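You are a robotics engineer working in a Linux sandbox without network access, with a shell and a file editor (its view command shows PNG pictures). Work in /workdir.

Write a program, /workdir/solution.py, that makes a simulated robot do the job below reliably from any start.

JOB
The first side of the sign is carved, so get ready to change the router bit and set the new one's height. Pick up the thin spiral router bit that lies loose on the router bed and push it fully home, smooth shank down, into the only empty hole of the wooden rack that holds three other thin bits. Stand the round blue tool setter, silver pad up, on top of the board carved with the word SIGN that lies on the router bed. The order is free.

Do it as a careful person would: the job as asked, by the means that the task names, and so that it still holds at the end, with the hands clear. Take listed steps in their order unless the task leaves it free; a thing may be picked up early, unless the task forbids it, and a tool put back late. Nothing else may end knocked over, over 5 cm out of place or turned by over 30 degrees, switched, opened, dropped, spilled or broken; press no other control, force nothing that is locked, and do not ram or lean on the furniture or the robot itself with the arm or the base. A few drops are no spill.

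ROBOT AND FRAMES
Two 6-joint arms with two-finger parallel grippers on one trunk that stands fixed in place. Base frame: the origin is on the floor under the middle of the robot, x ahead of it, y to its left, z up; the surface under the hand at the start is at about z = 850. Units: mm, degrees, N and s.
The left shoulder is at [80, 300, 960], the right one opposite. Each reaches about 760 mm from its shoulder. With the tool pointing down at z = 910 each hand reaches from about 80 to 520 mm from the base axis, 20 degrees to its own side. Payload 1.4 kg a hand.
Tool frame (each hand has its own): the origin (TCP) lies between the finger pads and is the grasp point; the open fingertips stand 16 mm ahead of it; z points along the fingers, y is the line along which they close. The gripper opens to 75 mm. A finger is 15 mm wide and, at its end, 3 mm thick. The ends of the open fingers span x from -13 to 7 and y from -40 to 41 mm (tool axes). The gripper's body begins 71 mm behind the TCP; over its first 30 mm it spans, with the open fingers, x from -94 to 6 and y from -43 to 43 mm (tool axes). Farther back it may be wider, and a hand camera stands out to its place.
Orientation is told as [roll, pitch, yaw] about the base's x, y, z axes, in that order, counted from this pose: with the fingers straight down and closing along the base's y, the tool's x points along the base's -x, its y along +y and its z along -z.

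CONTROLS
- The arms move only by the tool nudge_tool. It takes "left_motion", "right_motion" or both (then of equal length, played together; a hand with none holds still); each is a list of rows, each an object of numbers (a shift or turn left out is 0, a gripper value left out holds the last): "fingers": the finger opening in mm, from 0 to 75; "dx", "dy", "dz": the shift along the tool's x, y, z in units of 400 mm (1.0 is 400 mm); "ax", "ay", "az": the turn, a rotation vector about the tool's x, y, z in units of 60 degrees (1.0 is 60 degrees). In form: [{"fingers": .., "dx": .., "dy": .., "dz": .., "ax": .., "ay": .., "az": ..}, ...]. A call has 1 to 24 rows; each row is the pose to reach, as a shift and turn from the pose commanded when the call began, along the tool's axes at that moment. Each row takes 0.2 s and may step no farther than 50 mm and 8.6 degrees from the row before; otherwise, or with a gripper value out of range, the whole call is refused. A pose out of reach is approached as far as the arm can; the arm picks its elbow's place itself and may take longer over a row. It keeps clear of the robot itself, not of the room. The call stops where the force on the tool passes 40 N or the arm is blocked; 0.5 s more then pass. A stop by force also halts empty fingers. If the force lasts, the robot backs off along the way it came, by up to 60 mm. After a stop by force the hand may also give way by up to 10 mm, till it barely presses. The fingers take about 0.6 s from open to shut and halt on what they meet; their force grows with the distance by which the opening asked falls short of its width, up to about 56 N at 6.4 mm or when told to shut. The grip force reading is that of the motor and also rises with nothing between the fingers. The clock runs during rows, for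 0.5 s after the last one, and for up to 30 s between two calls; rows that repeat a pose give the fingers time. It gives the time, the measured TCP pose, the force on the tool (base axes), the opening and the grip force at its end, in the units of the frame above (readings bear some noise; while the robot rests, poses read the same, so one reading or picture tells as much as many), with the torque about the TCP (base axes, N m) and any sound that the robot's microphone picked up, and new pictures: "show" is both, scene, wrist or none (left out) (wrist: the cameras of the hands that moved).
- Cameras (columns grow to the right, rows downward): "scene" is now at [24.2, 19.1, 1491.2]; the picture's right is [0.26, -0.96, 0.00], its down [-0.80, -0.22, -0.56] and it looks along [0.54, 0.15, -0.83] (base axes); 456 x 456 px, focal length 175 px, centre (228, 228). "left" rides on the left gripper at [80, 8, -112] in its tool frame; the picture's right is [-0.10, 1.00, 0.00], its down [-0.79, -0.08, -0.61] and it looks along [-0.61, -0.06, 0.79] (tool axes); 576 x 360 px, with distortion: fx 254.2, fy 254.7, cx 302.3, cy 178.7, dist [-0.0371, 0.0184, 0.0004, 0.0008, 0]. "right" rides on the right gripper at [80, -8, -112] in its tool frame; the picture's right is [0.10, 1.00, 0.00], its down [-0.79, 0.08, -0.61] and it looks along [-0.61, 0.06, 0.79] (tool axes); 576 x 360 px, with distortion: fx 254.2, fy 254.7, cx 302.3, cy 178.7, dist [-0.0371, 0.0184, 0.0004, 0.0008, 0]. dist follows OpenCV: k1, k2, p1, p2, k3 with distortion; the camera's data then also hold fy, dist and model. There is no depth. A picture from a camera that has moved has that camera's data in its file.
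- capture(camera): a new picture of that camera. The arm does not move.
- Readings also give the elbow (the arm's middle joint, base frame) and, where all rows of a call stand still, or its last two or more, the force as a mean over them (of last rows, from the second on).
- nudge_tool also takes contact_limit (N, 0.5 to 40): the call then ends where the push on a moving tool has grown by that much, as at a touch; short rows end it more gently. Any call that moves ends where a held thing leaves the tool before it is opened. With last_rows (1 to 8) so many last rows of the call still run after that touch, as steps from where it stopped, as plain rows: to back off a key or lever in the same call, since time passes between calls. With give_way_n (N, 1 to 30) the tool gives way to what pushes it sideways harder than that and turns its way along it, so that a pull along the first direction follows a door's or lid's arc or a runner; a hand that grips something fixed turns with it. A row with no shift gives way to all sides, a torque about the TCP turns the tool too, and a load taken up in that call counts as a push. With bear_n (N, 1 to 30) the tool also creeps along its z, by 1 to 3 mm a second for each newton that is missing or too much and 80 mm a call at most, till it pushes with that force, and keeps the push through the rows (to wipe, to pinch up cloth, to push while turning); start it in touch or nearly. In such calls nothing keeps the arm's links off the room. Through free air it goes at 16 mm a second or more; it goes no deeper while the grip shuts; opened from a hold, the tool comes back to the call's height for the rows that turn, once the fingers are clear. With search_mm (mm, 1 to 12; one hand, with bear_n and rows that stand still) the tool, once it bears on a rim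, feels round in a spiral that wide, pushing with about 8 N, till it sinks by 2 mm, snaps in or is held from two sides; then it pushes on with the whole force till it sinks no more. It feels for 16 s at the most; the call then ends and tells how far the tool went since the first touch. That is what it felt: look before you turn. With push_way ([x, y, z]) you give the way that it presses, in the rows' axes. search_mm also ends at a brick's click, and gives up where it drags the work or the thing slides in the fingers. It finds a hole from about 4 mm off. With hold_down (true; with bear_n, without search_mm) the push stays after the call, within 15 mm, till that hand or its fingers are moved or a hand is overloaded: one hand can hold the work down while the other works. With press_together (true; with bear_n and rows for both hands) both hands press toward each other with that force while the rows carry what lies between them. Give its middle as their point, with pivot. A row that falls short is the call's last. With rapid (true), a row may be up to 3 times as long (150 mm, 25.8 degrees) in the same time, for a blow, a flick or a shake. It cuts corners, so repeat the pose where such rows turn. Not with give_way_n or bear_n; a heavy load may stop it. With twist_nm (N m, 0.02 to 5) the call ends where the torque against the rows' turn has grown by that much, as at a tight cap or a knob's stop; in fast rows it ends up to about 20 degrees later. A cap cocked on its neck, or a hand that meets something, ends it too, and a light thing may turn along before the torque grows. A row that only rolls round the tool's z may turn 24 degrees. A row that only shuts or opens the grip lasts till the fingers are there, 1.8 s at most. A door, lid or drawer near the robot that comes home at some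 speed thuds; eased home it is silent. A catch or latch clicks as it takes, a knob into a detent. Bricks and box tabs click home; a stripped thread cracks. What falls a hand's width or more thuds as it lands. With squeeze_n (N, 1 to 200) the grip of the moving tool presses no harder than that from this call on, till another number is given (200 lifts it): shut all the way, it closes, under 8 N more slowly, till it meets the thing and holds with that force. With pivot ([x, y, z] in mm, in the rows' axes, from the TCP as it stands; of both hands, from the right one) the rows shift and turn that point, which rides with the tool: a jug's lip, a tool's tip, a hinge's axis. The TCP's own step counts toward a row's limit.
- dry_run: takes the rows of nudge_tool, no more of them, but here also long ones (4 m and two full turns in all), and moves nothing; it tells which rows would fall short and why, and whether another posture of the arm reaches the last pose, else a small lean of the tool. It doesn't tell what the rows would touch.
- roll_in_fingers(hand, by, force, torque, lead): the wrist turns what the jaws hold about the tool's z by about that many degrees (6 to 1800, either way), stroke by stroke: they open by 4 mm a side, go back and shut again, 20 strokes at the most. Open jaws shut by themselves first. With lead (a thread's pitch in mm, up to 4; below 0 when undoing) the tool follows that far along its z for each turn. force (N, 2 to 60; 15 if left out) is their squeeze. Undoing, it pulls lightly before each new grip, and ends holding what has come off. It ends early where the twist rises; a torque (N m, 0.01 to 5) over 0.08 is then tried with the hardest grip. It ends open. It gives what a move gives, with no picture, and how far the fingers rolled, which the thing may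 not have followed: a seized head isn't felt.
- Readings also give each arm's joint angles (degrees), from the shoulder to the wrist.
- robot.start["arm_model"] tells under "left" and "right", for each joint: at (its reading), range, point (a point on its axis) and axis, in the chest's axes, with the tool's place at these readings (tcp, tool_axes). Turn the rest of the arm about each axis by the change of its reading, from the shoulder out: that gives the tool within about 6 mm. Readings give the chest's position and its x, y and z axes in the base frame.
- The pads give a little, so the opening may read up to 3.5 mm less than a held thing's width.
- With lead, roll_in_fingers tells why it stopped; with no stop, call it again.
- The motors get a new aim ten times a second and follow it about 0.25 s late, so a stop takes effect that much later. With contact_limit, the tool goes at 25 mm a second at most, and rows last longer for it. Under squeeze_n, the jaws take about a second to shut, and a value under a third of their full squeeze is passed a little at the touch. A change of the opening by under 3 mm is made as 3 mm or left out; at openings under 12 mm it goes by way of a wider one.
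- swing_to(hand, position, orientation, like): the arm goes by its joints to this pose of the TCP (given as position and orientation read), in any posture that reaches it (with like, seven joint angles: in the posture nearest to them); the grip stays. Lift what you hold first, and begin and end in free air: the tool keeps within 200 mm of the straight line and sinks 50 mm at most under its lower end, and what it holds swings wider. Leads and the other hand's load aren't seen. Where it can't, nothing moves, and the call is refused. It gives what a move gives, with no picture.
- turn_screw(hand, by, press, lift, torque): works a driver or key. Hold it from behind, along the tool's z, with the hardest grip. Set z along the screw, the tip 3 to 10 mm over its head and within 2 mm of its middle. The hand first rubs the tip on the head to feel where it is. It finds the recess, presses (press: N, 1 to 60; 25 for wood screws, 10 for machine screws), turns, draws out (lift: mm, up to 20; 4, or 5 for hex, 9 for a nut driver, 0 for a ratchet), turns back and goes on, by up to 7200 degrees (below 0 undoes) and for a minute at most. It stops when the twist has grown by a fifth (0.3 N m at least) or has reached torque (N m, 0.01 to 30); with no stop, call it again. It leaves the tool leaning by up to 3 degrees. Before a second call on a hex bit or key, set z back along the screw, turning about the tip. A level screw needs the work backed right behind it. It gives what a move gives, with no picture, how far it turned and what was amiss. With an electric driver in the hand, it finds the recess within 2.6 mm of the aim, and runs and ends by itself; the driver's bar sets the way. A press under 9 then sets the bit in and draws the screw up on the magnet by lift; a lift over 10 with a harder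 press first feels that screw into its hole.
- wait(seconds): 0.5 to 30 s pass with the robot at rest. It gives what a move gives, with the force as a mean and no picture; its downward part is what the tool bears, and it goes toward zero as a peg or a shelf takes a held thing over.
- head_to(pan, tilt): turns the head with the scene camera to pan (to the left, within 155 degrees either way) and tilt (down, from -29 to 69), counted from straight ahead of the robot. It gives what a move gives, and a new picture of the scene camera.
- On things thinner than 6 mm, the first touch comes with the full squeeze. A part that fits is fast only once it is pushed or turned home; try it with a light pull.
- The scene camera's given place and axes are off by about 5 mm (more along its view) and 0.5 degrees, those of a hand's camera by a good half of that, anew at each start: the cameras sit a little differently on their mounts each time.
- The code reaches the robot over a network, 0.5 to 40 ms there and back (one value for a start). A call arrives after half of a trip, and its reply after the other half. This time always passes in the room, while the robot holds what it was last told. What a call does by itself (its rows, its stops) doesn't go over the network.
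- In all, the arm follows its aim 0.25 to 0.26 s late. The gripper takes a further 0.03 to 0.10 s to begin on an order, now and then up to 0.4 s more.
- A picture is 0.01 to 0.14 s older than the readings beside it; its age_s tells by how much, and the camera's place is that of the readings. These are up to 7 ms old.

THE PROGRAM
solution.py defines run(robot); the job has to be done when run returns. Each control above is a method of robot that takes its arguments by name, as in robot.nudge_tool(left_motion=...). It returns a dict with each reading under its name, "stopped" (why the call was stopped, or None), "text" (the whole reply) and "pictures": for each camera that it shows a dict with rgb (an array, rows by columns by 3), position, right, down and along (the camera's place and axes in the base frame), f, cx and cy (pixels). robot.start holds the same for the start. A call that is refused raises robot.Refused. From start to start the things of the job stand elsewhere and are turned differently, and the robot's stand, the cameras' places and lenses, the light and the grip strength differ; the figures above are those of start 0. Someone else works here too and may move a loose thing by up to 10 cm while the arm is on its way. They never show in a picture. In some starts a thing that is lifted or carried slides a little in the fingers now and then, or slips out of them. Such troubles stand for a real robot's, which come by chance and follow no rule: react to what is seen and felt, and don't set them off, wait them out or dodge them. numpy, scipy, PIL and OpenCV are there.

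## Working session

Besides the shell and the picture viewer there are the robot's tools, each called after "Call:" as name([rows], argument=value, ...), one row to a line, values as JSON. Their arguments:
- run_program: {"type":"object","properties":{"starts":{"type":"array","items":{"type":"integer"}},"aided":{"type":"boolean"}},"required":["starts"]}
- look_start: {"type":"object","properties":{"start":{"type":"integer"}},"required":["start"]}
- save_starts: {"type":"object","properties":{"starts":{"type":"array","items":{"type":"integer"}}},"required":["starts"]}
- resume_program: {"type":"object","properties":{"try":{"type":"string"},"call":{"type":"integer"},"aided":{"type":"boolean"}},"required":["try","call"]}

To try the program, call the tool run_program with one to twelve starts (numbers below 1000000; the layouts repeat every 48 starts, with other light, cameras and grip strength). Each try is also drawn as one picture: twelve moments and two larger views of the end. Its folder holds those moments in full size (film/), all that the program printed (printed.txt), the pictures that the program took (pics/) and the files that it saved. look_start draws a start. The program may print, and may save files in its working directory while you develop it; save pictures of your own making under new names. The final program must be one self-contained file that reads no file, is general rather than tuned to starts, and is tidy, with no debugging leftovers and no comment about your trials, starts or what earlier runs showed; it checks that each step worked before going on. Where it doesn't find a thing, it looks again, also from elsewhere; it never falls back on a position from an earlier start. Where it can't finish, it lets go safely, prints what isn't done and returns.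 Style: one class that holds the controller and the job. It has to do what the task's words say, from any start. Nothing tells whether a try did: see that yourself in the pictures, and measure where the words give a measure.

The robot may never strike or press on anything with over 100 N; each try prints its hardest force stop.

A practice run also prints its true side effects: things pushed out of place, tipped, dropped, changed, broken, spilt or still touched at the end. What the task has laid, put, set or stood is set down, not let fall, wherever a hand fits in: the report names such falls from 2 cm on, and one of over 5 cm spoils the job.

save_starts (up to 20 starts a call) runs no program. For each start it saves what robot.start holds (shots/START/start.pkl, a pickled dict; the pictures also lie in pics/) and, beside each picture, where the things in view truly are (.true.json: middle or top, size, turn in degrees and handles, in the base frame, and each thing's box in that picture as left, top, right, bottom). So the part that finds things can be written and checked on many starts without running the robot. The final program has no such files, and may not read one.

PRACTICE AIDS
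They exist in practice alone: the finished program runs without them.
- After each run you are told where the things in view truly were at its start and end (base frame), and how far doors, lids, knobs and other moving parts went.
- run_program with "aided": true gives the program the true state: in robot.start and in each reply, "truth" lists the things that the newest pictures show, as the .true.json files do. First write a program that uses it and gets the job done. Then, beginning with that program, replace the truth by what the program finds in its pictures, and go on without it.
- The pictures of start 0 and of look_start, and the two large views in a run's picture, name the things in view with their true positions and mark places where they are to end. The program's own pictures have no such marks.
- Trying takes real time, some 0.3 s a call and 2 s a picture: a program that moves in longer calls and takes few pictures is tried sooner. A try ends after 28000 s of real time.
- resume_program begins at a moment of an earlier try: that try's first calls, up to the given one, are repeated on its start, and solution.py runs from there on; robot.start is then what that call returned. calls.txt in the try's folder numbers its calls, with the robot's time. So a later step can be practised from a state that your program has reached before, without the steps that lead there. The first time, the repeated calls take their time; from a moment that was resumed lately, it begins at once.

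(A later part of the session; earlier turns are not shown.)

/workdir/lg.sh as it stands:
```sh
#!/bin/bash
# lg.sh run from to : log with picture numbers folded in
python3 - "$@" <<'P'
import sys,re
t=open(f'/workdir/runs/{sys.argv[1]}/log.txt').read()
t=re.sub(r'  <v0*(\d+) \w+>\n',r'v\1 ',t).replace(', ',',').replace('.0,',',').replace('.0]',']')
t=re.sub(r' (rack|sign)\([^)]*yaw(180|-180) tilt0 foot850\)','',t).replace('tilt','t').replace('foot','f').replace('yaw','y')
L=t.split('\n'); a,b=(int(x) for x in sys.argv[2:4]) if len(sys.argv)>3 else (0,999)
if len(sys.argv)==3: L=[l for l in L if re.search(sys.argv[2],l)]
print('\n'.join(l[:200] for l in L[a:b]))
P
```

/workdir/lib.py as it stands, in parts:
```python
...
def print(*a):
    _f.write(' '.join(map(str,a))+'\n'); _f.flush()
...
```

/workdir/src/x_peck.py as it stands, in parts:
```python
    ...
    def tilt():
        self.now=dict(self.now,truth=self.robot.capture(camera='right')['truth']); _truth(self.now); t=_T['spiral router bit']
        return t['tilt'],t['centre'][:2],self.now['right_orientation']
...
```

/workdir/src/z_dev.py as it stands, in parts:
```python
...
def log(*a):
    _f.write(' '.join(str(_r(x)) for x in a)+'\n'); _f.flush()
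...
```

Call:
run_program(starts=[19,23,24,25,26,27], aided=true)

```text
start 19: the program ran to its end; ended at 511 s after 484 calls; force stops 0; side effects: none; picture: runs/038_start19/film.png
truly, at the start (base frame, mm): spiral router bit middle [469.0, -180.0, 852.0], turned 90.0 degrees; front bit rack hole top [480.0, -278.0, 854.0], turned 180.0 degrees; tool setter middle [476.0, 45.0, 858.0], turned 101.0 degrees; carved sign middle [433.0, 386.0, 856.0], turned -175.0 degrees; engraving router bit middle [480.0, -306.0, 873.0], turned 180.0 degrees; bit rack middle [480.0, -320.0, 860.0], turned 180.0 degrees; ball-nose router bit middle [480.0, -334.0, 873.0], turned 180.0 degrees; tool setter pad middle [476.0, 45.0, 868.0], slid to -0.0 (shut 0.0, open 3.0); forward jog key middle [620.0, -453.0, 903.0], slid to -0.0 (shut 0.0, open 3.0); locating pin middle [610.0, -125.0, 876.0], turned -90.0 degrees; collet spanner middle [673.0, -348.0, 852.0], turned 0.0 degrees; hold-down clamp middle [661.0, 171.0, 860.0], turned 91.0 degrees; locating pin middle [640.0, -125.0, 876.0], turned -90.0 degrees; down jog key middle [616.0, -508.0, 903.0], slid to -0.0 (shut 0.0, open 3.0); pin block middle [655.0, -125.0, 860.0], turned -90.0 degrees; locating pin middle [670.0, -125.0, 876.0], turned -90.0 degrees
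truly, at the end (base frame, mm): front bit rack hole top [478.0, -286.0, 854.0], turned -177.0 degrees; tool setter middle [436.0, 387.0, 870.0], turned 148.0 degrees; carved sign middle [433.0, 386.0, 856.0], turned -175.0 degrees; tool setter pad middle [436.0, 387.0, 880.0], slid to -0.0 (shut 0.0, open 3.0); fine router bit middle [482.0, -369.0, 873.0], turned -177.0 degrees; ball-nose router bit middle [481.0, -341.0, 873.0], turned -177.0 degrees; engraving router bit middle [480.0, -313.0, 873.0], turned -177.0 degrees; bit rack middle [480.0, -328.0, 860.0], turned -177.0 degrees; down jog key middle [616.0, -508.0, 903.0], slid to -0.0 (shut 0.0, open 3.0); forward jog key middle [620.0, -453.0, 903.0], slid to -0.0 (shut 0.0, open 3.0)
truly, parts that move: tool setter pad slides from 0 (shut) to 3 (open) mm: -0 at the start, -0 to -0 on the way, -0 at the end; forward jog key slides from 0 (shut) to 3 (open) mm: -0 at the start, -0 to -0 on the way, -0 at the end; down jog key slides from 0 (shut) to 3 (open) mm: -0 at the start, -0 to -0 on the way, -0 at the end; program dial turns from 0 (shut) to 180 (open) degrees: 180 at the start, 180 to 180 on the way, 180 at the end; left jog key slides from 0 (shut) to 3 (open) mm: -0 at the start, -0 to -0 on the way, -0 at the end; back jog key slides from 0 (shut) to 3 (open) mm: -0 at the start, -0 to -0 on the way, -0 at the end; home key slides from 0 (shut) to 3 (open) mm: -0 at the start, -0 to -0 on the way, -0 at the end; right jog key slides from 0 (shut) to 3 (open) mm: -0 at the start, -0 to -0 on the way, -0 at the end

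start 23: the program ran to its end; ended at 394 s after 344 calls; force stops 0; side effects: none; picture: runs/038_start23/film.png
truly, at the start (base frame, mm): front bit rack hole top [480.0, -328.0, 854.0], turned 180.0 degrees; tool setter middle [472.0, -2.0, 858.0], turned -61.0 degrees; carved sign middle [556.0, 287.0, 856.0], turned 104.0 degrees; bit rack middle [480.0, -370.0, 860.0], turned 180.0 degrees; pin block middle [655.0, -175.0, 860.0], turned -90.0 degrees; collet spanner middle [673.0, -398.0, 852.0], turned 0.0 degrees; forward jog key middle [620.0, -503.0, 903.0], slid to -0.0 (shut 0.0, open 3.0); left jog key middle [645.0, -476.0, 903.0], slid to -0.0 (shut 0.0, open 3.0); tool setter pad middle [472.0, -2.0, 868.0], slid to -0.0 (shut 0.0, open 3.0); wing nut middle [659.0, 121.0, 876.0], turned -90.0 degrees; hold-down clamp middle [661.0, 121.0, 860.0], turned 91.0 degrees; clamp bolt middle [659.0, 121.0, 863.0], turned -90.0 degrees; down jog key middle [616.0, -558.0, 903.0], slid to -0.0 (shut 0.0, open 3.0); right jog key middle [645.0, -530.0, 903.0], slid to -0.0 (shut 0.0, open 3.0); back jog key middle [670.0, -503.0, 903.0], slid to -0.0 (shut 0.0, open 3.0); marker pen middle [744.0, -278.0, 859.0], turned -84.0 degrees
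truly, at the end (base frame, mm): spiral router bit middle [483.0, -330.0, 873.0], turned 178.0 degrees; front bit rack hole top [482.0, -330.0, 854.0], turned 179.0 degrees; tool setter middle [556.0, 282.0, 870.0], turned -32.0 degrees; carved sign middle [556.0, 287.0, 856.0], turned 104.0 degrees; fine router bit middle [481.0, -414.0, 873.0], turned 179.0 degrees; ball-nose router bit middle [481.0, -386.0, 873.0], turned 179.0 degrees; engraving router bit middle [482.0, -358.0, 873.0], turned 179.0 degrees; bit rack middle [482.0, -372.0, 860.0], turned 179.0 degrees; tool setter pad middle [556.0, 282.0, 880.0], slid to -0.0 (shut 0.0, open 3.0)
truly, parts that move: forward jog key slides from 0 (shut) to 3 (open) mm: -0 at the start, -0 to -0 on the way, -0 at the end; left jog key slides from 0 (shut) to 3 (open) mm: -0 at the start, -0 to -0 on the way, -0 at the end; tool setter pad slides from 0 (shut) to 3 (open) mm: -0 at the start, -0 to -0 on the way, -0 at the end; down jog key slides from 0 (shut) to 3 (open) mm: -0 at the start, -0 to -0 on the way, -0 at the end; right jog key slides from 0 (shut) to 3 (open) mm: -0 at the start, -0 to -0 on the way, -0 at the end; back jog key slides from 0 (shut) to 3 (open) mm: -0 at the start, -0 to -0 on the way, -0 at the end; home key slides from 0 (shut) to 3 (open) mm: -0 at the start, -0 to -0 on the way, -0 at the end; up jog key slides from 0 (shut) to 3 (open) mm: -0 at the start, -0 to -0 on the way, -0 at the end

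start 24: the program ran to its end; ended at 306 s after 284 calls; force stops 0; side effects: none; picture: runs/038_start24/film.png
truly, at the start (base frame, mm): spiral router bit middle [469.0, -180.0, 852.0], turned 90.0 degrees; front bit rack hole top [480.0, -278.0, 854.0], turned 180.0 degrees; tool setter middle [407.0, 91.0, 858.0], turned -49.0 degrees; carved sign middle [452.0, 420.0, 856.0], turned 102.0 degrees; engraving router bit middle [480.0, -306.0, 873.0], turned 180.0 degrees; bit rack middle [480.0, -320.0, 860.0], turned 180.0 degrees; ball-nose router bit middle [480.0, -334.0, 873.0], turned 180.0 degrees; tool setter pad middle [407.0, 91.0, 868.0], slid to -0.0 (shut 0.0, open 3.0); forward jog key middle [620.0, -453.0, 903.0], slid to -0.0 (shut 0.0, open 3.0); locating pin middle [610.0, -125.0, 876.0], turned -90.0 degrees; left jog key middle [645.0, -426.0, 903.0], slid to -0.0 (shut 0.0, open 3.0); collet spanner middle [673.0, -348.0, 852.0], turned 0.0 degrees; hold-down clamp middle [661.0, 171.0, 860.0], turned 91.0 degrees; locating pin middle [640.0, -125.0, 876.0], turned -90.0 degrees; down jog key middle [616.0, -508.0, 903.0], slid to -0.0 (shut 0.0, open 3.0); right jog key middle [645.0, -480.0, 903.0], slid to -0.0 (shut 0.0, open 3.0)
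truly, at the end (base frame, mm): spiral router bit middle [488.0, -279.0, 873.0], turned -179.0 degrees; front bit rack hole top [487.0, -279.0, 854.0], turned 177.0 degrees; tool setter middle [453.0, 419.0, 870.0], turned 7.0 degrees; carved sign middle [452.0, 420.0, 856.0], turned 102.0 degrees; tool setter pad middle [453.0, 419.0, 880.0], slid to -0.0 (shut 0.0, open 3.0); fine router bit middle [483.0, -363.0, 873.0], turned 176.0 degrees; ball-nose router bit middle [484.0, -335.0, 873.0], turned 177.0 degrees; bit rack middle [485.0, -321.0, 860.0], turned 177.0 degrees; engraving router bit middle [486.0, -307.0, 873.0], turned 177.0 degrees; down jog key middle [616.0, -508.0, 903.0], slid to -0.0 (shut 0.0, open 3.0); forward jog key middle [620.0, -453.0, 903.0], slid to -0.0 (shut 0.0, open 3.0)
truly, parts that move: tool setter pad slides from 0 (shut) to 3 (open) mm: -0 at the start, -0 to -0 on the way, -0 at the end; forward jog key slides from 0 (shut) to 3 (open) mm: -0 at the start, -0 to -0 on the way, -0 at the end; left jog key slides from 0 (shut) to 3 (open) mm: -0 at the start, -0 to -0 on the way, -0 at the end; down jog key slides from 0 (shut) to 3 (open) mm: -0 at the start, -0 to -0 on the way, -0 at the end; right jog key slides from 0 (shut) to 3 (open) mm: -0 at the start, -0 to -0 on the way, -0 at the end; home key slides from 0 (shut) to 3 (open) mm: -0 at the start, -0 to -0 on the way, -0 at the end; up jog key slides from 0 (shut) to 3 (open) mm: -0 at the start, -0 to -0 on the way, -0 at the end; program dial turns from 0 (shut) to 180 (open) degrees: 180 at the start, 180 to 180 on the way, 180 at the end

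start 25: the program ran to its end; ended at 1026 s after 957 calls; force stops 0; side effects: bit rack was pushed out of place; picture: runs/038_start25/film.png
truly, at the start (base frame, mm): spiral router bit middle [419.0, -130.0, 852.0], turned 90.0 degrees; front bit rack hole top [430.0, -228.0, 854.0], turned 180.0 degrees; tool setter middle [507.0, 122.0, 858.0], turned 124.0 degrees; carved sign middle [397.0, 431.0, 856.0], turned -154.0 degrees; fine router bit middle [430.0, -312.0, 873.0], turned 180.0 degrees; ball-nose router bit middle [430.0, -284.0, 873.0], turned 180.0 degrees; bit rack middle [430.0, -270.0, 860.0], turned 180.0 degrees; engraving router bit middle [430.0, -256.0, 873.0], turned 180.0 degrees; tool setter pad middle [507.0, 122.0, 868.0], slid to -0.0 (shut 0.0, open 3.0); hold-down clamp middle [611.0, 221.0, 860.0], turned 91.0 degrees; collet spanner middle [623.0, -298.0, 852.0], turned 0.0 degrees; down jog key middle [566.0, -458.0, 903.0], slid to -0.0 (shut 0.0, open 3.0); right jog key middle [595.0, -430.0, 903.0], slid to -0.0 (shut 0.0, open 3.0); up jog key middle [622.0, -458.0, 903.0], slid to -0.0 (shut 0.0, open 3.0); locating pin middle [560.0, -75.0, 876.0], turned -90.0 degrees; program dial middle [585.0, -515.0, 909.0], turned to 180.0 degrees (shut 0.0, open 180.0)
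truly, at the end (base frame, mm): front bit rack hole top [512.0, -243.0, 854.0], turned 147.0 degrees; tool setter middle [397.0, 430.0, 870.0], turned 168.0 degrees; carved sign middle [397.0, 431.0, 856.0], turned -154.0 degrees; tool setter pad middle [397.0, 430.0, 880.0], slid to -0.0 (shut 0.0, open 3.0); fine router bit middle [466.0, -313.0, 873.0], turned 152.0 degrees; ball-nose router bit middle [481.0, -290.0, 873.0], turned 147.0 degrees; bit rack middle [489.0, -278.0, 860.0], turned 147.0 degrees; down jog key middle [566.0, -458.0, 903.0], slid to -0.0 (shut 0.0, open 3.0); forward jog key middle [570.0, -403.0, 903.0], slid to -0.0 (shut 0.0, open 3.0); program dial middle [585.0, -515.0, 909.0], turned to 180.0 degrees (shut 0.0, open 180.0); right jog key middle [595.0, -430.0, 903.0], slid to -0.0 (shut 0.0, open 3.0); left jog key middle [595.0, -376.0, 903.0], slid to -0.0 (shut 0.0, open 3.0); power switch middle [585.0, -605.0, 909.0], turned to 0.0 degrees (shut 0.0, open 90.0); up jog key middle [622.0, -458.0, 903.0], slid to -0.0 (shut 0.0, open 3.0); back jog key middle [620.0, -403.0, 903.0], slid to -0.0 (shut 0.0, open 3.0)
truly, parts that move: tool setter pad slides from 0 (shut) to 3 (open) mm: -0 at the start, -0 to -0 on the way, -0 at the end; down jog key slides from 0 (shut) to 3 (open) mm: -0 at the start, -0 to -0 on the way, -0 at the end; right jog key slides from 0 (shut) to 3 (open) mm: -0 at the start, -0 to -0 on the way, -0 at the end; up jog key slides from 0 (shut) to 3 (open) mm: -0 at the start, -0 to -0 on the way, -0 at the end; program dial turns from 0 (shut) to 180 (open) degrees: 180 at the start, 180 to 180 on the way, 180 at the end; forward jog key slides from 0 (shut) to 3 (open) mm: -0 at the start, -0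 to -0 on the way, -0 at the end; left jog key slides from 0 (shut) to 3 (open) mm: -0 at the start, -0 to -0 on the way, -0 at the end; power switch turns from 0 (shut) to 90 (open) degrees: 0 at the start, 0 to 0 on the way, 0 at the end

start 26: the program ran to its end; ended at 307 s after 258 calls; force stops 0; side effects: none; picture: runs/038_start26/film.png
truly, at the start (base frame, mm): spiral router bit middle [469.0, -180.0, 852.0], turned 90.0 degrees; front bit rack hole top [480.0, -278.0, 854.0], turned 180.0 degrees; tool setter middle [573.0, 109.0, 858.0], turned 115.0 degrees; carved sign middle [533.0, 435.0, 856.0], turned -94.0 degrees; engraving router bit middle [480.0, -306.0, 873.0], turned 180.0 degrees; bit rack middle [480.0, -320.0, 860.0], turned 180.0 degrees; ball-nose router bit middle [480.0, -334.0, 873.0], turned 180.0 degrees; tool setter pad middle [573.0, 109.0, 868.0], slid to -0.0 (shut 0.0, open 3.0); forward jog key middle [620.0, -453.0, 903.0], slid to -0.0 (shut 0.0, open 3.0); locating pin middle [610.0, -125.0, 876.0], turned -90.0 degrees; collet spanner middle [673.0, -348.0, 852.0], turned 0.0 degrees; hold-down clamp middle [661.0, 171.0, 860.0], turned 91.0 degrees; down jog key middle [616.0, -508.0, 903.0], slid to -0.0 (shut 0.0, open 3.0); locating pin middle [640.0, -125.0, 876.0], turned -90.0 degrees; right jog key middle [645.0, -480.0, 903.0], slid to -0.0 (shut 0.0, open 3.0); pin block middle [655.0, -125.0, 860.0], turned -90.0 degrees
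truly, at the end (base frame, mm): spiral router bit middle [490.0, -278.0, 873.0], turned -133.0 degrees; front bit rack hole top [489.0, -278.0, 854.0], turned 177.0 degrees; tool setter middle [536.0, 440.0, 870.0], turned 146.0 degrees; carved sign middle [533.0, 435.0, 856.0], turned -94.0 degrees; fine router bit middle [484.0, -362.0, 873.0], turned 177.0 degrees; ball-nose router bit middle [486.0, -334.0, 873.0], turned 176.0 degrees; bit rack middle [487.0, -320.0, 860.0], turned 177.0 degrees; engraving router bit middle [487.0, -306.0, 873.0], turned 177.0 degrees; tool setter pad middle [536.0, 440.0, 880.0], slid to -0.0 (shut 0.0, open 3.0); down jog key middle [616.0, -508.0, 903.0], slid to -0.0 (shut 0.0, open 3.0); forward jog key middle [620.0, -453.0, 903.0], slid to -0.0 (shut 0.0, open 3.0)
truly, parts that move: tool setter pad slides from 0 (shut) to 3 (open) mm: -0 at the start, -0 to -0 on the way, -0 at the end; forward jog key slides from 0 (shut) to 3 (open) mm: -0 at the start, -0 to -0 on the way, -0 at the end; down jog key slides from 0 (shut) to 3 (open) mm: -0 at the start, -0 to -0 on the way, -0 at the end; right jog key slides from 0 (shut) to 3 (open) mm: -0 at the start, -0 to -0 on the way, -0 at the end; program dial turns from 0 (shut) to 180 (open) degrees: 180 at the start, 180 to 180 on the way, 180 at the end; home key slides from 0 (shut) to 3 (open) mm: -0 at the start, -0 to -0 on the way, -0 at the end; left jog key slides from 0 (shut) to 3 (open) mm: -0 at the start, -0 to -0 on the way, -0 at the end; back jog key slides from 0 (shut) to 3 (open) mm: -0 at the start, -0 to -0 on the way, -0 at the end

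start 27: the program ran to its end; ended at 1655 s after 1559 calls; force stops 0; side effects: bit rack was pushed out of place; picture: runs/038_start27/film.png
truly, at the start (base frame, mm): spiral router bit middle [469.0, -180.0, 852.0], turned 90.0 degrees; front bit rack hole top [480.0, -278.0, 854.0], turned 180.0 degrees; tool setter middle [501.0, 85.0, 858.0], turned -166.0 degrees; carved sign middle [499.0, 422.0, 856.0], turned -158.0 degrees; engraving router bit middle [480.0, -306.0, 873.0], turned 180.0 degrees; bit rack middle [480.0, -320.0, 860.0], turned 180.0 degrees; ball-nose router bit middle [480.0, -334.0, 873.0], turned 180.0 degrees; tool setter pad middle [501.0, 85.0, 868.0], slid to -0.0 (shut 0.0, open 3.0); forward jog key middle [620.0, -453.0, 903.0], slid to -0.0 (shut 0.0, open 3.0); left jog key middle [645.0, -426.0, 903.0], slid to -0.0 (shut 0.0, open 3.0); locating pin middle [610.0, -125.0, 876.0], turned -90.0 degrees; collet spanner middle [673.0, -348.0, 852.0], turned 0.0 degrees; hold-down clamp middle [661.0, 171.0, 860.0], turned 91.0 degrees; down jog key middle [616.0, -508.0, 903.0], slid to -0.0 (shut 0.0, open 3.0); locating pin middle [640.0, -125.0, 876.0], turned -90.0 degrees; right jog key middle [645.0, -480.0, 903.0], slid to -0.0 (shut 0.0, open 3.0)
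truly, at the end (base frame, mm): front bit rack hole top [576.0, -312.0, 854.0], turned 142.0 degrees; tool setter middle [498.0, 417.0, 870.0], turned -121.0 degrees; carved sign middle [499.0, 422.0, 856.0], turned -158.0 degrees; tool setter pad middle [498.0, 417.0, 880.0], slid to -0.0 (shut 0.0, open 3.0); fine router bit middle [524.0, -378.0, 873.0], turned 143.0 degrees; ball-nose router bit middle [542.0, -355.0, 873.0], turned 149.0 degrees; bit rack middle [550.0, -345.0, 860.0], turned 142.0 degrees; engraving router bit middle [559.0, -333.0, 873.0], turned 139.0 degrees; down jog key middle [616.0, -508.0, 903.0], slid to -0.0 (shut 0.0, open 3.0); forward jog key middle [620.0, -453.0, 903.0], slid to -0.0 (shut 0.0, open 3.0)
truly, parts that move: tool setter pad slides from 0 (shut) to 3 (open) mm: -0 at the start, -0 to -0 on the way, -0 at the end; forward jog key slides from 0 (shut) to 3 (open) mm: -0 at the start, -0 to -0 on the way, -0 at the end; left jog key slides from 0 (shut) to 3 (open) mm: -0 at the start, -0 to -0 on the way, -0 at the end; down jog key slides from 0 (shut) to 3 (open) mm: -0 at the start, -0 to -0 on the way, -0 at the end; right jog key slides from 0 (shut) to 3 (open) mm: -0 at the start, -0 to -0 on the way, -0 at the end; back jog key slides from 0 (shut) to 3 (open) mm: -0 at the start, -0 to -0 on the way, -0 at the end; home key slides from 0 (shut) to 3 (open) mm: -0 at the start, -0 to -0 on the way, -0 at the end; program dial turns from 0 (shut) to 180 (open) degrees: 180 at the start, 180 to 180 on the way, 180 at the end
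Not done: the spiral bit is not home in the rack (the fingers didn't get round the flutes).
```

```bash
cd /workdir && python3 sm.py 038 | cut -c1-1500
```

```text
038_start19 p | p | p | rest 9.3/7 h2.8/4 | oh 4.6/7 tail -7.1,1.0 | oh 4.5/7 tail 4.3,5.7 | oh 6.6/7 tail -0.3,5.0 | slid 0.2,-0.2 | IN#12 at 0.1,-0.4 h0.3 | d16.5 (0.1,-0.1) | height 25.0 | [506s] [467, -246, 943, -178, 178] [480, -328, -177]
038_start23 !!the fingers didn't get round the setter | !!the fingers didn't get round the setter | p | p | p | rest 8.7/9 h2.8/2 | rest 9.9/11 h2.4/1 | oh 11.9/11 tail -10.8,6.3 | oh 11.2/11 tail -0.9,3.4 | oh 9.5/11 tail -3.4,6.4 | slid -0.0,-0.6 | oh 11.2/11 tail -4.6,7.0 | slid 0.0,-0.1 | IN#2 at -0.1,-0.2 h2.7 | d18.0 (-0.1,-0.5) | height 24.0 | [390s] [466, -277, 918, 174, 177] [482, -372, 179]
038_start24 p | p | rest 11.1/10 h3.4/3 | oh 9.6/9 tail -7.2,2.8 | oh 8.4/9 tail 1.2,5.6 | oh 10.2/8 tail -4.5,5.7 | slid -0.3,-0.2 | IN#2 at 0.5,0.2 h0.7 | d16.4 (0.1,-1.0) | height 24.0 | [301s] [473, -244, 933, -180, 175] [485, -321, 177]
038_start25 !!the hand doesn't see the sign | p | rest 9.2/5 h3.1/2 | oh 1.6/4 tail -6.0,-0.0 | oh 3.2/4 tail 2.7,3.4 | oh 2.5/3 tail 4.4,5.5 | oh 3.8/3 tail 4.2,5.1 | oh 0.9/1 tail 5.4,4.7 | oh 4.2/2 tail 2.2,5.4 | oh 4.9/2 tail 2.6,5.8 | !!the fingers didn't get round the flutes | p | rest 12.0/2 h3.0/2 | oh 4.5/2 tail 6.2,6.1 | oh 3.1/0 tail 3.4,4.2 | oh 5.4/0 tail 2.1,5.4 | oh 2.8/-3 tail 5.6,5.8 | oh 3.8/-6 tail 6.2,4.5 | oh 3.2/-9 tail 6.3,5.4 | !!the fingers didn't get round the flutes | p | p | rest 13.4/-14 h3.1/3 | rest 16.6/-9 h3.4/2 | rest 12.3/-16 h2.8/3 | oh 2.5/-18 tail 0.5,1.6 | oh 3.1/-18 tail 1.5,4.1 | oh 0.7/-18 tail 4.3,2.4 | !!the fingers didn't get round the flutes | p | p | rest 11.4/-21 h3.0/2 | oh 5.6/-23 tail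 3.8,4.4 | oh 6.5/-24 tail -3.6,3.5 | slid 0.1,-0.4 | IN#3 at -0.5,-0.3 h-1.0 | d16.5 (0.0,-1.5) | height 23.0 | [1021s] [512, -243, 873, -171, 180] [489, -278, 147]
038_start26 !!the fingers didn't get round the setter | !!the left arm stopped: stopped in row 3 (left hand): the held thing left the tool; the commanded pose is now the measured one | p | rest 9.3/12 h3.8/5 | oh 9.4/10 tail -2.8,3.9 | slid 0.1,-1.1 | oh 10.2/10 tail -3.8,5.3 | slid -1.1,-0.6 | oh 10.6/10 tail -2.3,5.7 | slid 0.0,-0.1 | IN#1 at 1.8,0.2 h-6.4 | d16.5 (0.1,0.4) | height 24.0 | [302s] [490, -278, 873, -133, 180] [487, -320, 177]
038_start27 p | rest 10.6/10 h2.5/2 | oh 8.4/8 tail -4.7,2.1 | oh 8.3/5 tail 0.8,5.2 | slid -1.0,-1.3 | oh 10.8/6 tail 1.3,8.0 | oh 8.8/2 tail -1.9,2.8 | oh 8.2/1 tail -1.0,2.9 | oh 10.9/0 tail -4.6,2.3 | !!the fingers didn't get round the flutes | !!the fingers didn't get astride the bit | p | p | rest 11.5/-1 h2.6/2 | oh 10.7/-3 tail -7.5,1.7 | oh 3.5/-5 tail 5.0,4.1 | oh 1.7/-6 tail 4.3,2.5 | oh 8.7/-8 tail -0.3,4.1 | slid -0.0,-0.8 | oh 9.5/-13 tail -0.2,2.8 | oh 3.3/-14 tail 5.6,1.7 | !!the fingers didn't get round the flutes | p | p | rest 11.4/-15 h2.8/2 | oh 2.3/-17 tail -0.4,0.6 | oh 4.2/-18 tail 1.7,4.1 | oh 3.4/-18 tail 6.3,5.2 | oh 6.2/-18 tail -2.5,4.9 | slid -0.0,-0.8 | oh 3.3/-19 tail 7.1,5.6 | oh 3.5/-20 tail 1.0,3.3 | oh 1.8/-19 tail 7.9,4.3 | !!the fingers didn't get round the flutes | p | rest 15.2/-16 h2.6/2 | rest 9.1/-20 h2.1/2 | oh 6.3/-20 tail -1.6,3.4 | oh 12.6/-20 tail -2.9,5.3 | slid 0.2,-0.4 | !!the bit didn't find the hole #24 | p | rest 11.0/-26 h2.2/2 | !!the fingers didn't get round the flutes
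```

```bash
cd /workdir && ./lg.sh 038_start25 0 999 | grep -n -A42 -m1 "lying" | cut -c1-200; echo ======; ./lg.sh 038_start27 0 999 | grep -A42 -m1 "lying" | cut -c1-200
```

```text
50:lying [[5.33,-1.76,-6.88],[-23.02,-1.1,18.14]]
51- [139s] pinched ft [407.5,-121.5,855] [1.4,-39.8,-4.1] w 1.1  bit(420,-127,852 y91 t90 f849)
52-v21 refit [[431.7,-265.9,872.9],[0.6,0.71,0.7,-0.02],[0.76,0.79,0.74,0.58],-0.045] [-1.23,-3.3]
53-rest off [-38.4,2.9,39]
54- [145s] resting ft [382.4,-214.1,912.1] [2.7,-41.6,-4.3] w 1.1  bit(393,-217,908 y91 t88 f905)
55-v22 refit [[432.2,-267,872.3],[0.58,0.71,0.73,-0.04],[0.75,0.79,0.78,0.51],-0.039] [-1.22,-3.12]
56-rest off [-15.65,-1.37,16.05]
57- [147s] resting ft [406.3,-218.4,888.5] [4.2,-40.5,-4.3] w 1.1  bit(417,-221,884 y92 t89 f882)
58-v23 refit [[432.5,-266.5,871.8],[0.39,0.66,0.66,-0.12],[0.46,0.6,0.65,0.37],-0.027] [-0.83,-3.19]
59-rest off [-9.24,0.27,3.09]
60- [159s] resting ft [413.9,-215.4,876] [5.3,-42.9,-4.9] w 1.1  bit(425,-219,872 y92 t87 f869) rack(431,-270,860 y179 t0 f850)
61-   steps [0,0.1,0.1,-0.3,0.4,0.1,-0,-0,0.1,-0]
62-v24 refit [[434.1,-269.3,870.8],[0.26,0.52,0.56,-0.01],[0.4,0.33,0.32,-0.51],-0.028] [-0.44,-2.75]
63- [171s] dipped ft [421.7,-214.5,874.9] [6.2,-45.3,-5.6] w 20.2  bit(427,-221,871 y91 t90 f869) rack(432,-272,860 y179 t0 f850)
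64-overhang 1.582 tail -5.962 -1.637 -0.034
65-   steps [-0.7,-0.5,0.7,0.4,2.2,-0.3,-0.2,-0.3,0.9,0.4,0.8,0.2,0.2,-0,0,0.1]
66-v25 refit [[435.5,-269.9,871],[0.35,0.6,0.59,-0],[0.3,0.37,0.47,-0.14],-0.024] [-0.31,-2.91]
67- [190s] dipped ft [413.5,-216.7,871.8] [4.4,-40.9,-4.9] w 20.2  bit(429,-221,871 y90 t90 f869) rack(434,-272,860 y178 t0 f850)
68-overhang 3.215 tail 2.716 0.922 3.365
69-   steps [0.7,1.7,1.5,1.4,-0,0.1,0.1,0.1,0.2]
70-v26 refit [[437.4,-268.5,871.4],[0.24,0.58,0.6,-0.73],[0.27,0.33,0.37,-0.17],-0.025] [-0.14,-3.12]
71- [209s] dipped ft [414.7,-217.4,870.3] [4.7,-42.5,-4.7] w 20.2  bit(432,-220,871 y89 t90 f869) rack(436,-272,860 y177 t0 f850)
72-overhang 2.542 tail 4.388 3.145 5.498
73-   steps [1.4,1.4,1.3,1.3,1]
74-v27 refit [[437.5,-268.7,871.9],[0.26,0.55,0.56,-0.21],[0.54,0.56,0.52,-1.8],-0.028] [-0.96,-2.85]
75- [224s] dipped ft [414.4,-216.6,870.6] [4.9,-42.1,-4.8] w 20.2  bit(432,-220,871 y89 t90 f869) rack(436,-272,860 y177 t0 f850)
76-overhang 3.764 tail 4.224 2.548 5.054
77-   steps [1.7,0.4,1.1,1,0.6,0.3,0.2,0.1,-0.3,0.2]
78-v28 refit [[439.5,-269.3,871.6],[0.28,0.55,0.57,-0.02],[0.24,0.25,0.31,-0.48],-0.024] [0.06,-3.22]
79- [244s] dipped ft [418.8,-216.5,871.4] [5.3,-43.1,-5.6] w 20.2  bit(436,-220,871 y87 t90 f869) rack(438,-272,860 y176 t0 f850)
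80-overhang 0.899 tail 5.444 2.116 4.705
81-   steps [1.2,0.7,0.7,1.1,1.7,0.9]
82-v29 refit [[439.5,-268.8,871.9],[0.37,0.53,0.56,-0.1],[0.43,0.46,0.54,-1.48],-0.03] [-0.87,-3.22]
83- [260s] dipped ft [418.5,-216.4,870.8] [4.6,-41.8,-5] w 20.2  bit(436,-220,871 y87 t90 f869) rack(439,-272,860 y176 t0 f850)
84-overhang 4.181 tail 2.188 1.792 5.391
85-   steps [0,1.2,1.6,0.9,2.1,2]
86-v30 refit [[439.6,-268.8,872],[0.3,0.56,0.58,-0.01],[0.54,0.59,0.57,-0.34],-0.031] [-1.12,-3.11]
87- [274s] dipped ft [417.7,-216.3,870.3] [4.4,-41.7,-4.4] w 20.2  bit(436,-220,871 y87 t90 f869) rack(439,-272,860 y176 t0 f850)
88-overhang 4.886 tail 2.639 1.906 5.771
89-TROUBLE the fingers didn't get round the flutes
90- [276s] trouble ft [418.1,-216,869.9] [4.5,-41.9,-4.5] w 1.4  bit(437,-220,872 y90 t89 f869) rack(439,-272,860 y175 t0 f850)
91-   press 3.0 [1.2,3.7,2.2,4.3,4,5.1,2,3.3,2.1,3.9,3.3,1.5,3.9,2.8,2.8,0.2,0.1,0.2,0.1]
92- [305s] laid ft [348.4,-220.5,887.2] [-0.2,-37.1,17.4] w 15.7  bit(372,-217,851 y109 t90 f849) rack(439,-272,860 y175 t0 f850)
======
lying [[5.3,-0.66,-6.64],[-23.55,-0.7,18]]
 [113s] pinched ft [460.5,-175.1,854.3] [0.7,-39.7,1.3] w 1.4  bit(469,-179,852 y92 t90 f849)
v13 refit [[485.3,-319.1,875.5],[0.57,0.66,0.72,-0.01],[0.76,0.7,0.76,0.51],-0.052] [-1.76,0.25]
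rest off [-37.5,1.1,36.4]
 [118s] resting ft [434,-268.9,908.5] [1.1,-42.4,1.2] w 1.4  bit(442,-269,906 y92 t87 f903)
v14 refit [[484.2,-319.3,874.7],[0.53,0.66,0.72,-0.03],[0.66,0.72,0.66,0.52],-0.044] [-1.38,0.17]
rest off [-13.58,0,15.59]
 [121s] resting ft [457.5,-269.8,887.8] [0.2,-41.5,1.2] w 1.4  bit(465,-270,885 y91 t88 f882)
v15 refit [[484,-319.6,874.7],[0.4,0.65,0.67,-0.13],[0.55,0.6,0.65,0.28],-0.034] [-1.25,0.18]
rest off [-10.6,-0.14,2.48]
 [130s] resting ft [460.7,-270.2,875] [0,-42,1.3] w 1.4  bit(469,-270,872 y91 t88 f869)
   steps [0.7,0,0,0.1,0.4,0.1,0.1,0.3,0.1,0.1]
v16 refit [[489.3,-320,874.2],[0.23,0.57,0.61,-1.52],[0.47,0.44,0.49,-0.05],-0.032] [-1.58,0.45]
 [142s] dipped ft [467.6,-270,872.7] [-0.2,-44.1,1.4] w 20.4  bit(477,-271,871 y87 t90 f869) rack(486,-321,860 y177 t0 f850)
overhang 8.443 tail -4.665 1.153 2.055
   steps [0.8,0.8,0.3,1.3,0.4,1.8,-0.2,0.5,-0.3,0.1,0.7]
v17 refit [[494.1,-318.8,874],[0.22,0.52,0.53,-0.1],[0.44,0.47,0.42,-1.32],-0.032] [-1.25,0.53]
 [163s] dipped ft [470,-268.2,869.4] [-0.6,-43.9,1.7] w 20.4  bit(484,-271,871 y84 t90 f869) rack(490,-321,860 y174 t0 f850)
overhang 8.273 tail 0.788 2.428 5.221
slid [-0.97,0.09,-1.29]
v18 refit [[495.5,-321.7,874.5],[0.22,0.49,0.49,-0],[0.47,0.39,0.38,-0],-0.038] [-1.36,0.61]
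 [167s] dipped ft [469.3,-267.3,866.9] [-0.5,-43.8,1.8] w 19.6  bit(485,-273,871 y90 t90 f869) rack(492,-325,860 y173 t0 f850)
overhang 10.842 tail 1.327 0.913 7.987
   steps [2.9,0.9,0.1,1.5,0.1,0.1,-0,0.1,0.3]
v19 refit [[498.3,-324.3,873.6],[0.28,0.56,0.51,-0],[0.19,0.26,0.28,-0],-0.027] [-0.39,0.28]
 [187s] dipped ft [477.9,-268.8,870.8] [-0.2,-43.6,1.3] w 19.6  bit(490,-273,871 y88 t90 f869) rack(494,-325,860 y172 t0 f850)
   steps [1,1.4,1.2,0.9,0.2,-0,-0.1,0.1,0.1]
v20 refit [[501.1,-324.5,873.9],[0.3,0.56,0.53,-0],[0.38,0.29,0.35,-0],-0.029] [-0.69,0.41]
 [207s] dipped ft [482.8,-270.8,872.1] [0.1,-43.8,0.9] w 19.6  bit(494,-273,871 y86 t90 f869) rack(497,-325,860 y170 t0 f850)
overhang 8.825 tail -1.871 2.554 2.816
   steps [0.5,1.3,1.5,0.2,0,0.2,0.1,-0]
v21 refit [[503.2,-324,874],[0.29,0.59,0.52,-0],[0.28,0.36,0.33,-0],-0.03] [-0.41,0.37]
 [226s] dipped ft [486,-270.5,872.2] [-0.3,-43.5,1.6] w 19.6  bit(497,-274,871 y85 t90 f869) rack(499,-325,860 y169 t0 f850)
overhang 8.239 tail -0.981 3.594 2.855
   steps [1.8,0.7,0.2,0.1,0.3,0.1,0.2]
v22 refit [[505,-323,874],[0.31,0.6,0.54,-0],[0.5,0.5,0.5,-0],-0.027] [-1.34,0.37]
 [244s] dipped ft [489.4,-269.1,872.7] [-0.3,-43.6,1.6] w 19.6  bit(500,-274,871 y84 t90 f869) rack(501,-325,860 y168 t0 f850)
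overhang 10.874 tail -4.593 2.589 2.253
TROUBLE the fingers didn't get round the flutes
 [246s] trouble ft [489.2,-269.4,870.9] [-0.2,-43.5,1.6] w 1.4  bit(501,-270,872 y91 t88 f869) rack(501,-325,860 y167 t0 f850)
   press 3.0 [3.1,3.6,5.2,2.6,5.1,2.9,3.7,2,3.4,2.7,3.4,2.6,3.4,2.8,2.7,1.4,0.1,0.3,0.2]
 [275s] laid ft [383.1,-220.6,886.4] [-0.1,-37.2,15.5] w 16.0  bit(401,-217,851 y104 t90 f849) rack(501,-325,860 y167 t0 f850)
rack places [[505,-323,874]]
```

```bash
cd /workdir && cat > dips.py <<'E'
import sys,re,glob,numpy as np
fl=lambda l:[float(x) for x in re.findall(r'-?\d+\.?\d*',l)]
def tr(l):
    m=re.search(r'bit\((-?\d+),(-?\d+),(\d+) yaw(-?\d+) tilt(\d+)',l); r=re.search(r'rack\((-?\d+),(-?\d+),\d+ yaw(-?\d+)',l)
    b=np.array([int(x) for x in m.groups()],float); r=np.array([int(x) for x in r.groups()],float)
    a=np.radians(r[2]-180); n=np.array([np.cos(a),np.sin(a)])
    return b,r,(r[:2]-b[:2])@n-1, r[:2]+50*np.array([-n[1],n[0]])
for pre in sys.argv[1:]:
  for d in sorted(glob.glob(f'runs/{pre}*'),key=lambda p:int(p.split('start')[1])):
    L=open(d+'/log.txt').read().split('\n'); out=[]; rng=[]; pos=None; k=0
    for i,l in enumerate(L):
        if l.startswith('range') and fl(l)[0]>.9 and ' right' in ''.join(L[i+1:i+2]): rng.append(fl(l)[1])
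        if l.startswith('lying'): f=fl(l); pin=np.hypot(f[0],f[2])
        if l.startswith('rest off') and fl(l)[2]<8:
            b,r,oh,pos=tr(L[i+1]); out.append('| pin%.1f rest %.1f/%.0f h%.1f/%d'%(pin,-fl(l)[0],oh,fl(l)[2],b[2]-870))
        if l.startswith('overhang'):
            b,r,oh,p=tr(L[i-1]); f=fl(l); out.append('; oh%.1f/%.0f gap%.1f h%.1f push%.0f'%(f[0],oh,f[0]+f[1],f[3],np.linalg.norm(p-pos))); pos=p
        if l.startswith('TROUBLE') and out: break
    print(d[5:].replace('start',''),np.round(np.median(rng),1) if rng else '',' '.join(out))
E
python3 dips.py 035 036 037 038
```

```text
035_5 146.4 | pin8.6 rest 11.5/15 h2.2/3 ; oh18.8/15 gap7.4 h8.6 push0 ; oh19.3/15 gap5.0 h6.0 push0
035_12 148.8 | pin6.7 rest 8.7/12 h1.6/3 | pin6.7 rest 13.1/15 h0.6/2
035_15 146.8 | pin5.5 rest 11.4/8 h2.8/2 ; oh8.9/8 gap7.6 h5.3 push0 ; oh11.7/8 gap5.0 h5.6 push0
035_16 154.4 | pin6.6 rest 12.4/10 h2.3/2 ; oh13.2/9 gap5.4 h7.7 push0
035_18 147.4 | pin7.0 rest 10.5/15 h1.8/2 ; oh19.6/15 gap4.1 h7.3 push0
035_19 141.5 | pin5.6 rest 11.2/10 h2.3/3 ; oh13.6/10 gap4.2 h5.2 push0 ; oh12.8/10 gap6.0 h6.4 push0
035_22 147.3 | pin7.5 rest 11.9/14 h2.1/2 ; oh17.8/14 gap4.6 h5.3 push0 ; oh17.9/14 gap5.2 h6.5 push0 ; oh17.4/14 gap5.0 h5.0 push0 ; oh17.6/14 gap7.9 h6.0 push0
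035_34 138.9 | pin6.4 rest 10.2/15 h1.6/3 ; oh19.6/15 gap6.0 h5.6 push0 ; oh19.2/15 gap6.2 h5.9 push0 ; oh18.4/15 gap6.6 h4.8 push0 ; oh19.9/15 gap4.3 h6.8 push0
036_5 146.4 | pin7.2 rest 10.9/12 h3.1/3 ; oh8.8/13 gap5.4 h4.5 push5
036_18 147.4 | pin5.9 rest 9.8/9 h2.9/2 ; oh9.9/9 gap5.0 h6.4 push0
036_19 141.5 | pin7.2 rest 8.9/9 h2.1/2 ; oh5.9/10 gap6.9 h4.8 push3 ; oh8.2/9 gap6.2 h4.3 push4
036_20 151.8 | pin6.6 rest 10.2/11 h2.0/2 ; oh11.6/10 gap4.1 h5.0 push0
036_21 143.6 | pin8.0 rest 10.6/10 h2.7/2 ; oh8.5/10 gap5.1 h4.3 push4
036_34 138.9 | pin5.5 rest 10.9/11 h3.2/3 ; oh9.7/11 gap6.8 h4.2 push4
037_5 146.4 | pin6.9 rest 10.0/14 h2.5/2 ; oh12.6/14 gap6.0 h4.1 push10 ; oh13.9/15 gap6.5 h5.4 push2 ; oh14.5/15 gap9.3 h5.6 push0
037_19 141.5 
037_21 143.6 | pin7.1 rest 11.5/13 h2.1/2 ; oh11.9/14 gap4.1 h4.0 push7 ; oh12.6/14 gap6.2 h5.1 push1
037_34 138.9 | pin7.7 rest 10.4/9 h3.1/3 ; oh9.4/9 gap0.7 h2.9 push3 ; oh7.2/9 gap9.1 h5.5 push0 ; oh9.2/9 gap5.3 h5.4 push0
038_19 141.6 | pin8.2 rest 9.3/7 h2.8/4 ; oh4.6/7 gap-2.5 h1.0 push0 ; oh4.5/7 gap8.9 h5.7 push0 ; oh6.6/7 gap6.3 h5.0 push0
038_23 145.8 | pin6.6 rest 8.7/9 h2.8/2 | pin6.6 rest 9.9/11 h2.4/1 ; oh11.9/12 gap1.1 h6.3 push1 ; oh11.2/12 gap10.3 h3.4 push0 ; oh9.5/12 gap6.1 h6.4 push0 ; oh11.2/12 gap6.5 h7.0 push0
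038_24 152.5 | pin7.5 rest 11.1/10 h3.4/3 ; oh9.6/10 gap2.4 h2.8 push3 ; oh8.4/10 gap9.6 h5.6 push0 ; oh10.2/10 gap5.7 h5.7 push3
038_25 142.5 | pin8.7 rest 9.2/6 h3.1/2 ; oh1.6/5 gap-4.4 h-0.0 push2 ; oh3.2/6 gap5.9 h3.4 push3 ; oh2.5/6 gap6.9 h5.5 push3 ; oh3.8/6 gap8.0 h5.1 push0 ; oh0.9/5 gap6.3 h4.7 push3 ; oh4.2/6 gap6.4 h5.4 push1 ; oh4.9/6 gap7.5 h5.8 push0
038_26 141.5 | pin6.9 rest 9.3/12 h3.8/5 ; oh9.4/12 gap6.6 h3.9 push6 ; oh10.2/13 gap6.4 h5.3 push2 ; oh10.6/13 gap8.3 h5.7 push0
038_27 148.6 | pin8.5 rest 10.6/10 h2.5/2 ; oh8.4/11 gap3.8 h2.1 push9 ; oh8.3/10 gap9.1 h5.2 push7 ; oh10.8/12 gap12.2 h8.0 push5 ; oh8.8/11 gap7.0 h2.8 push8 ; oh8.2/11 gap7.3 h2.9 push3 ; oh10.9/11 gap6.3 h2.3 push3
```

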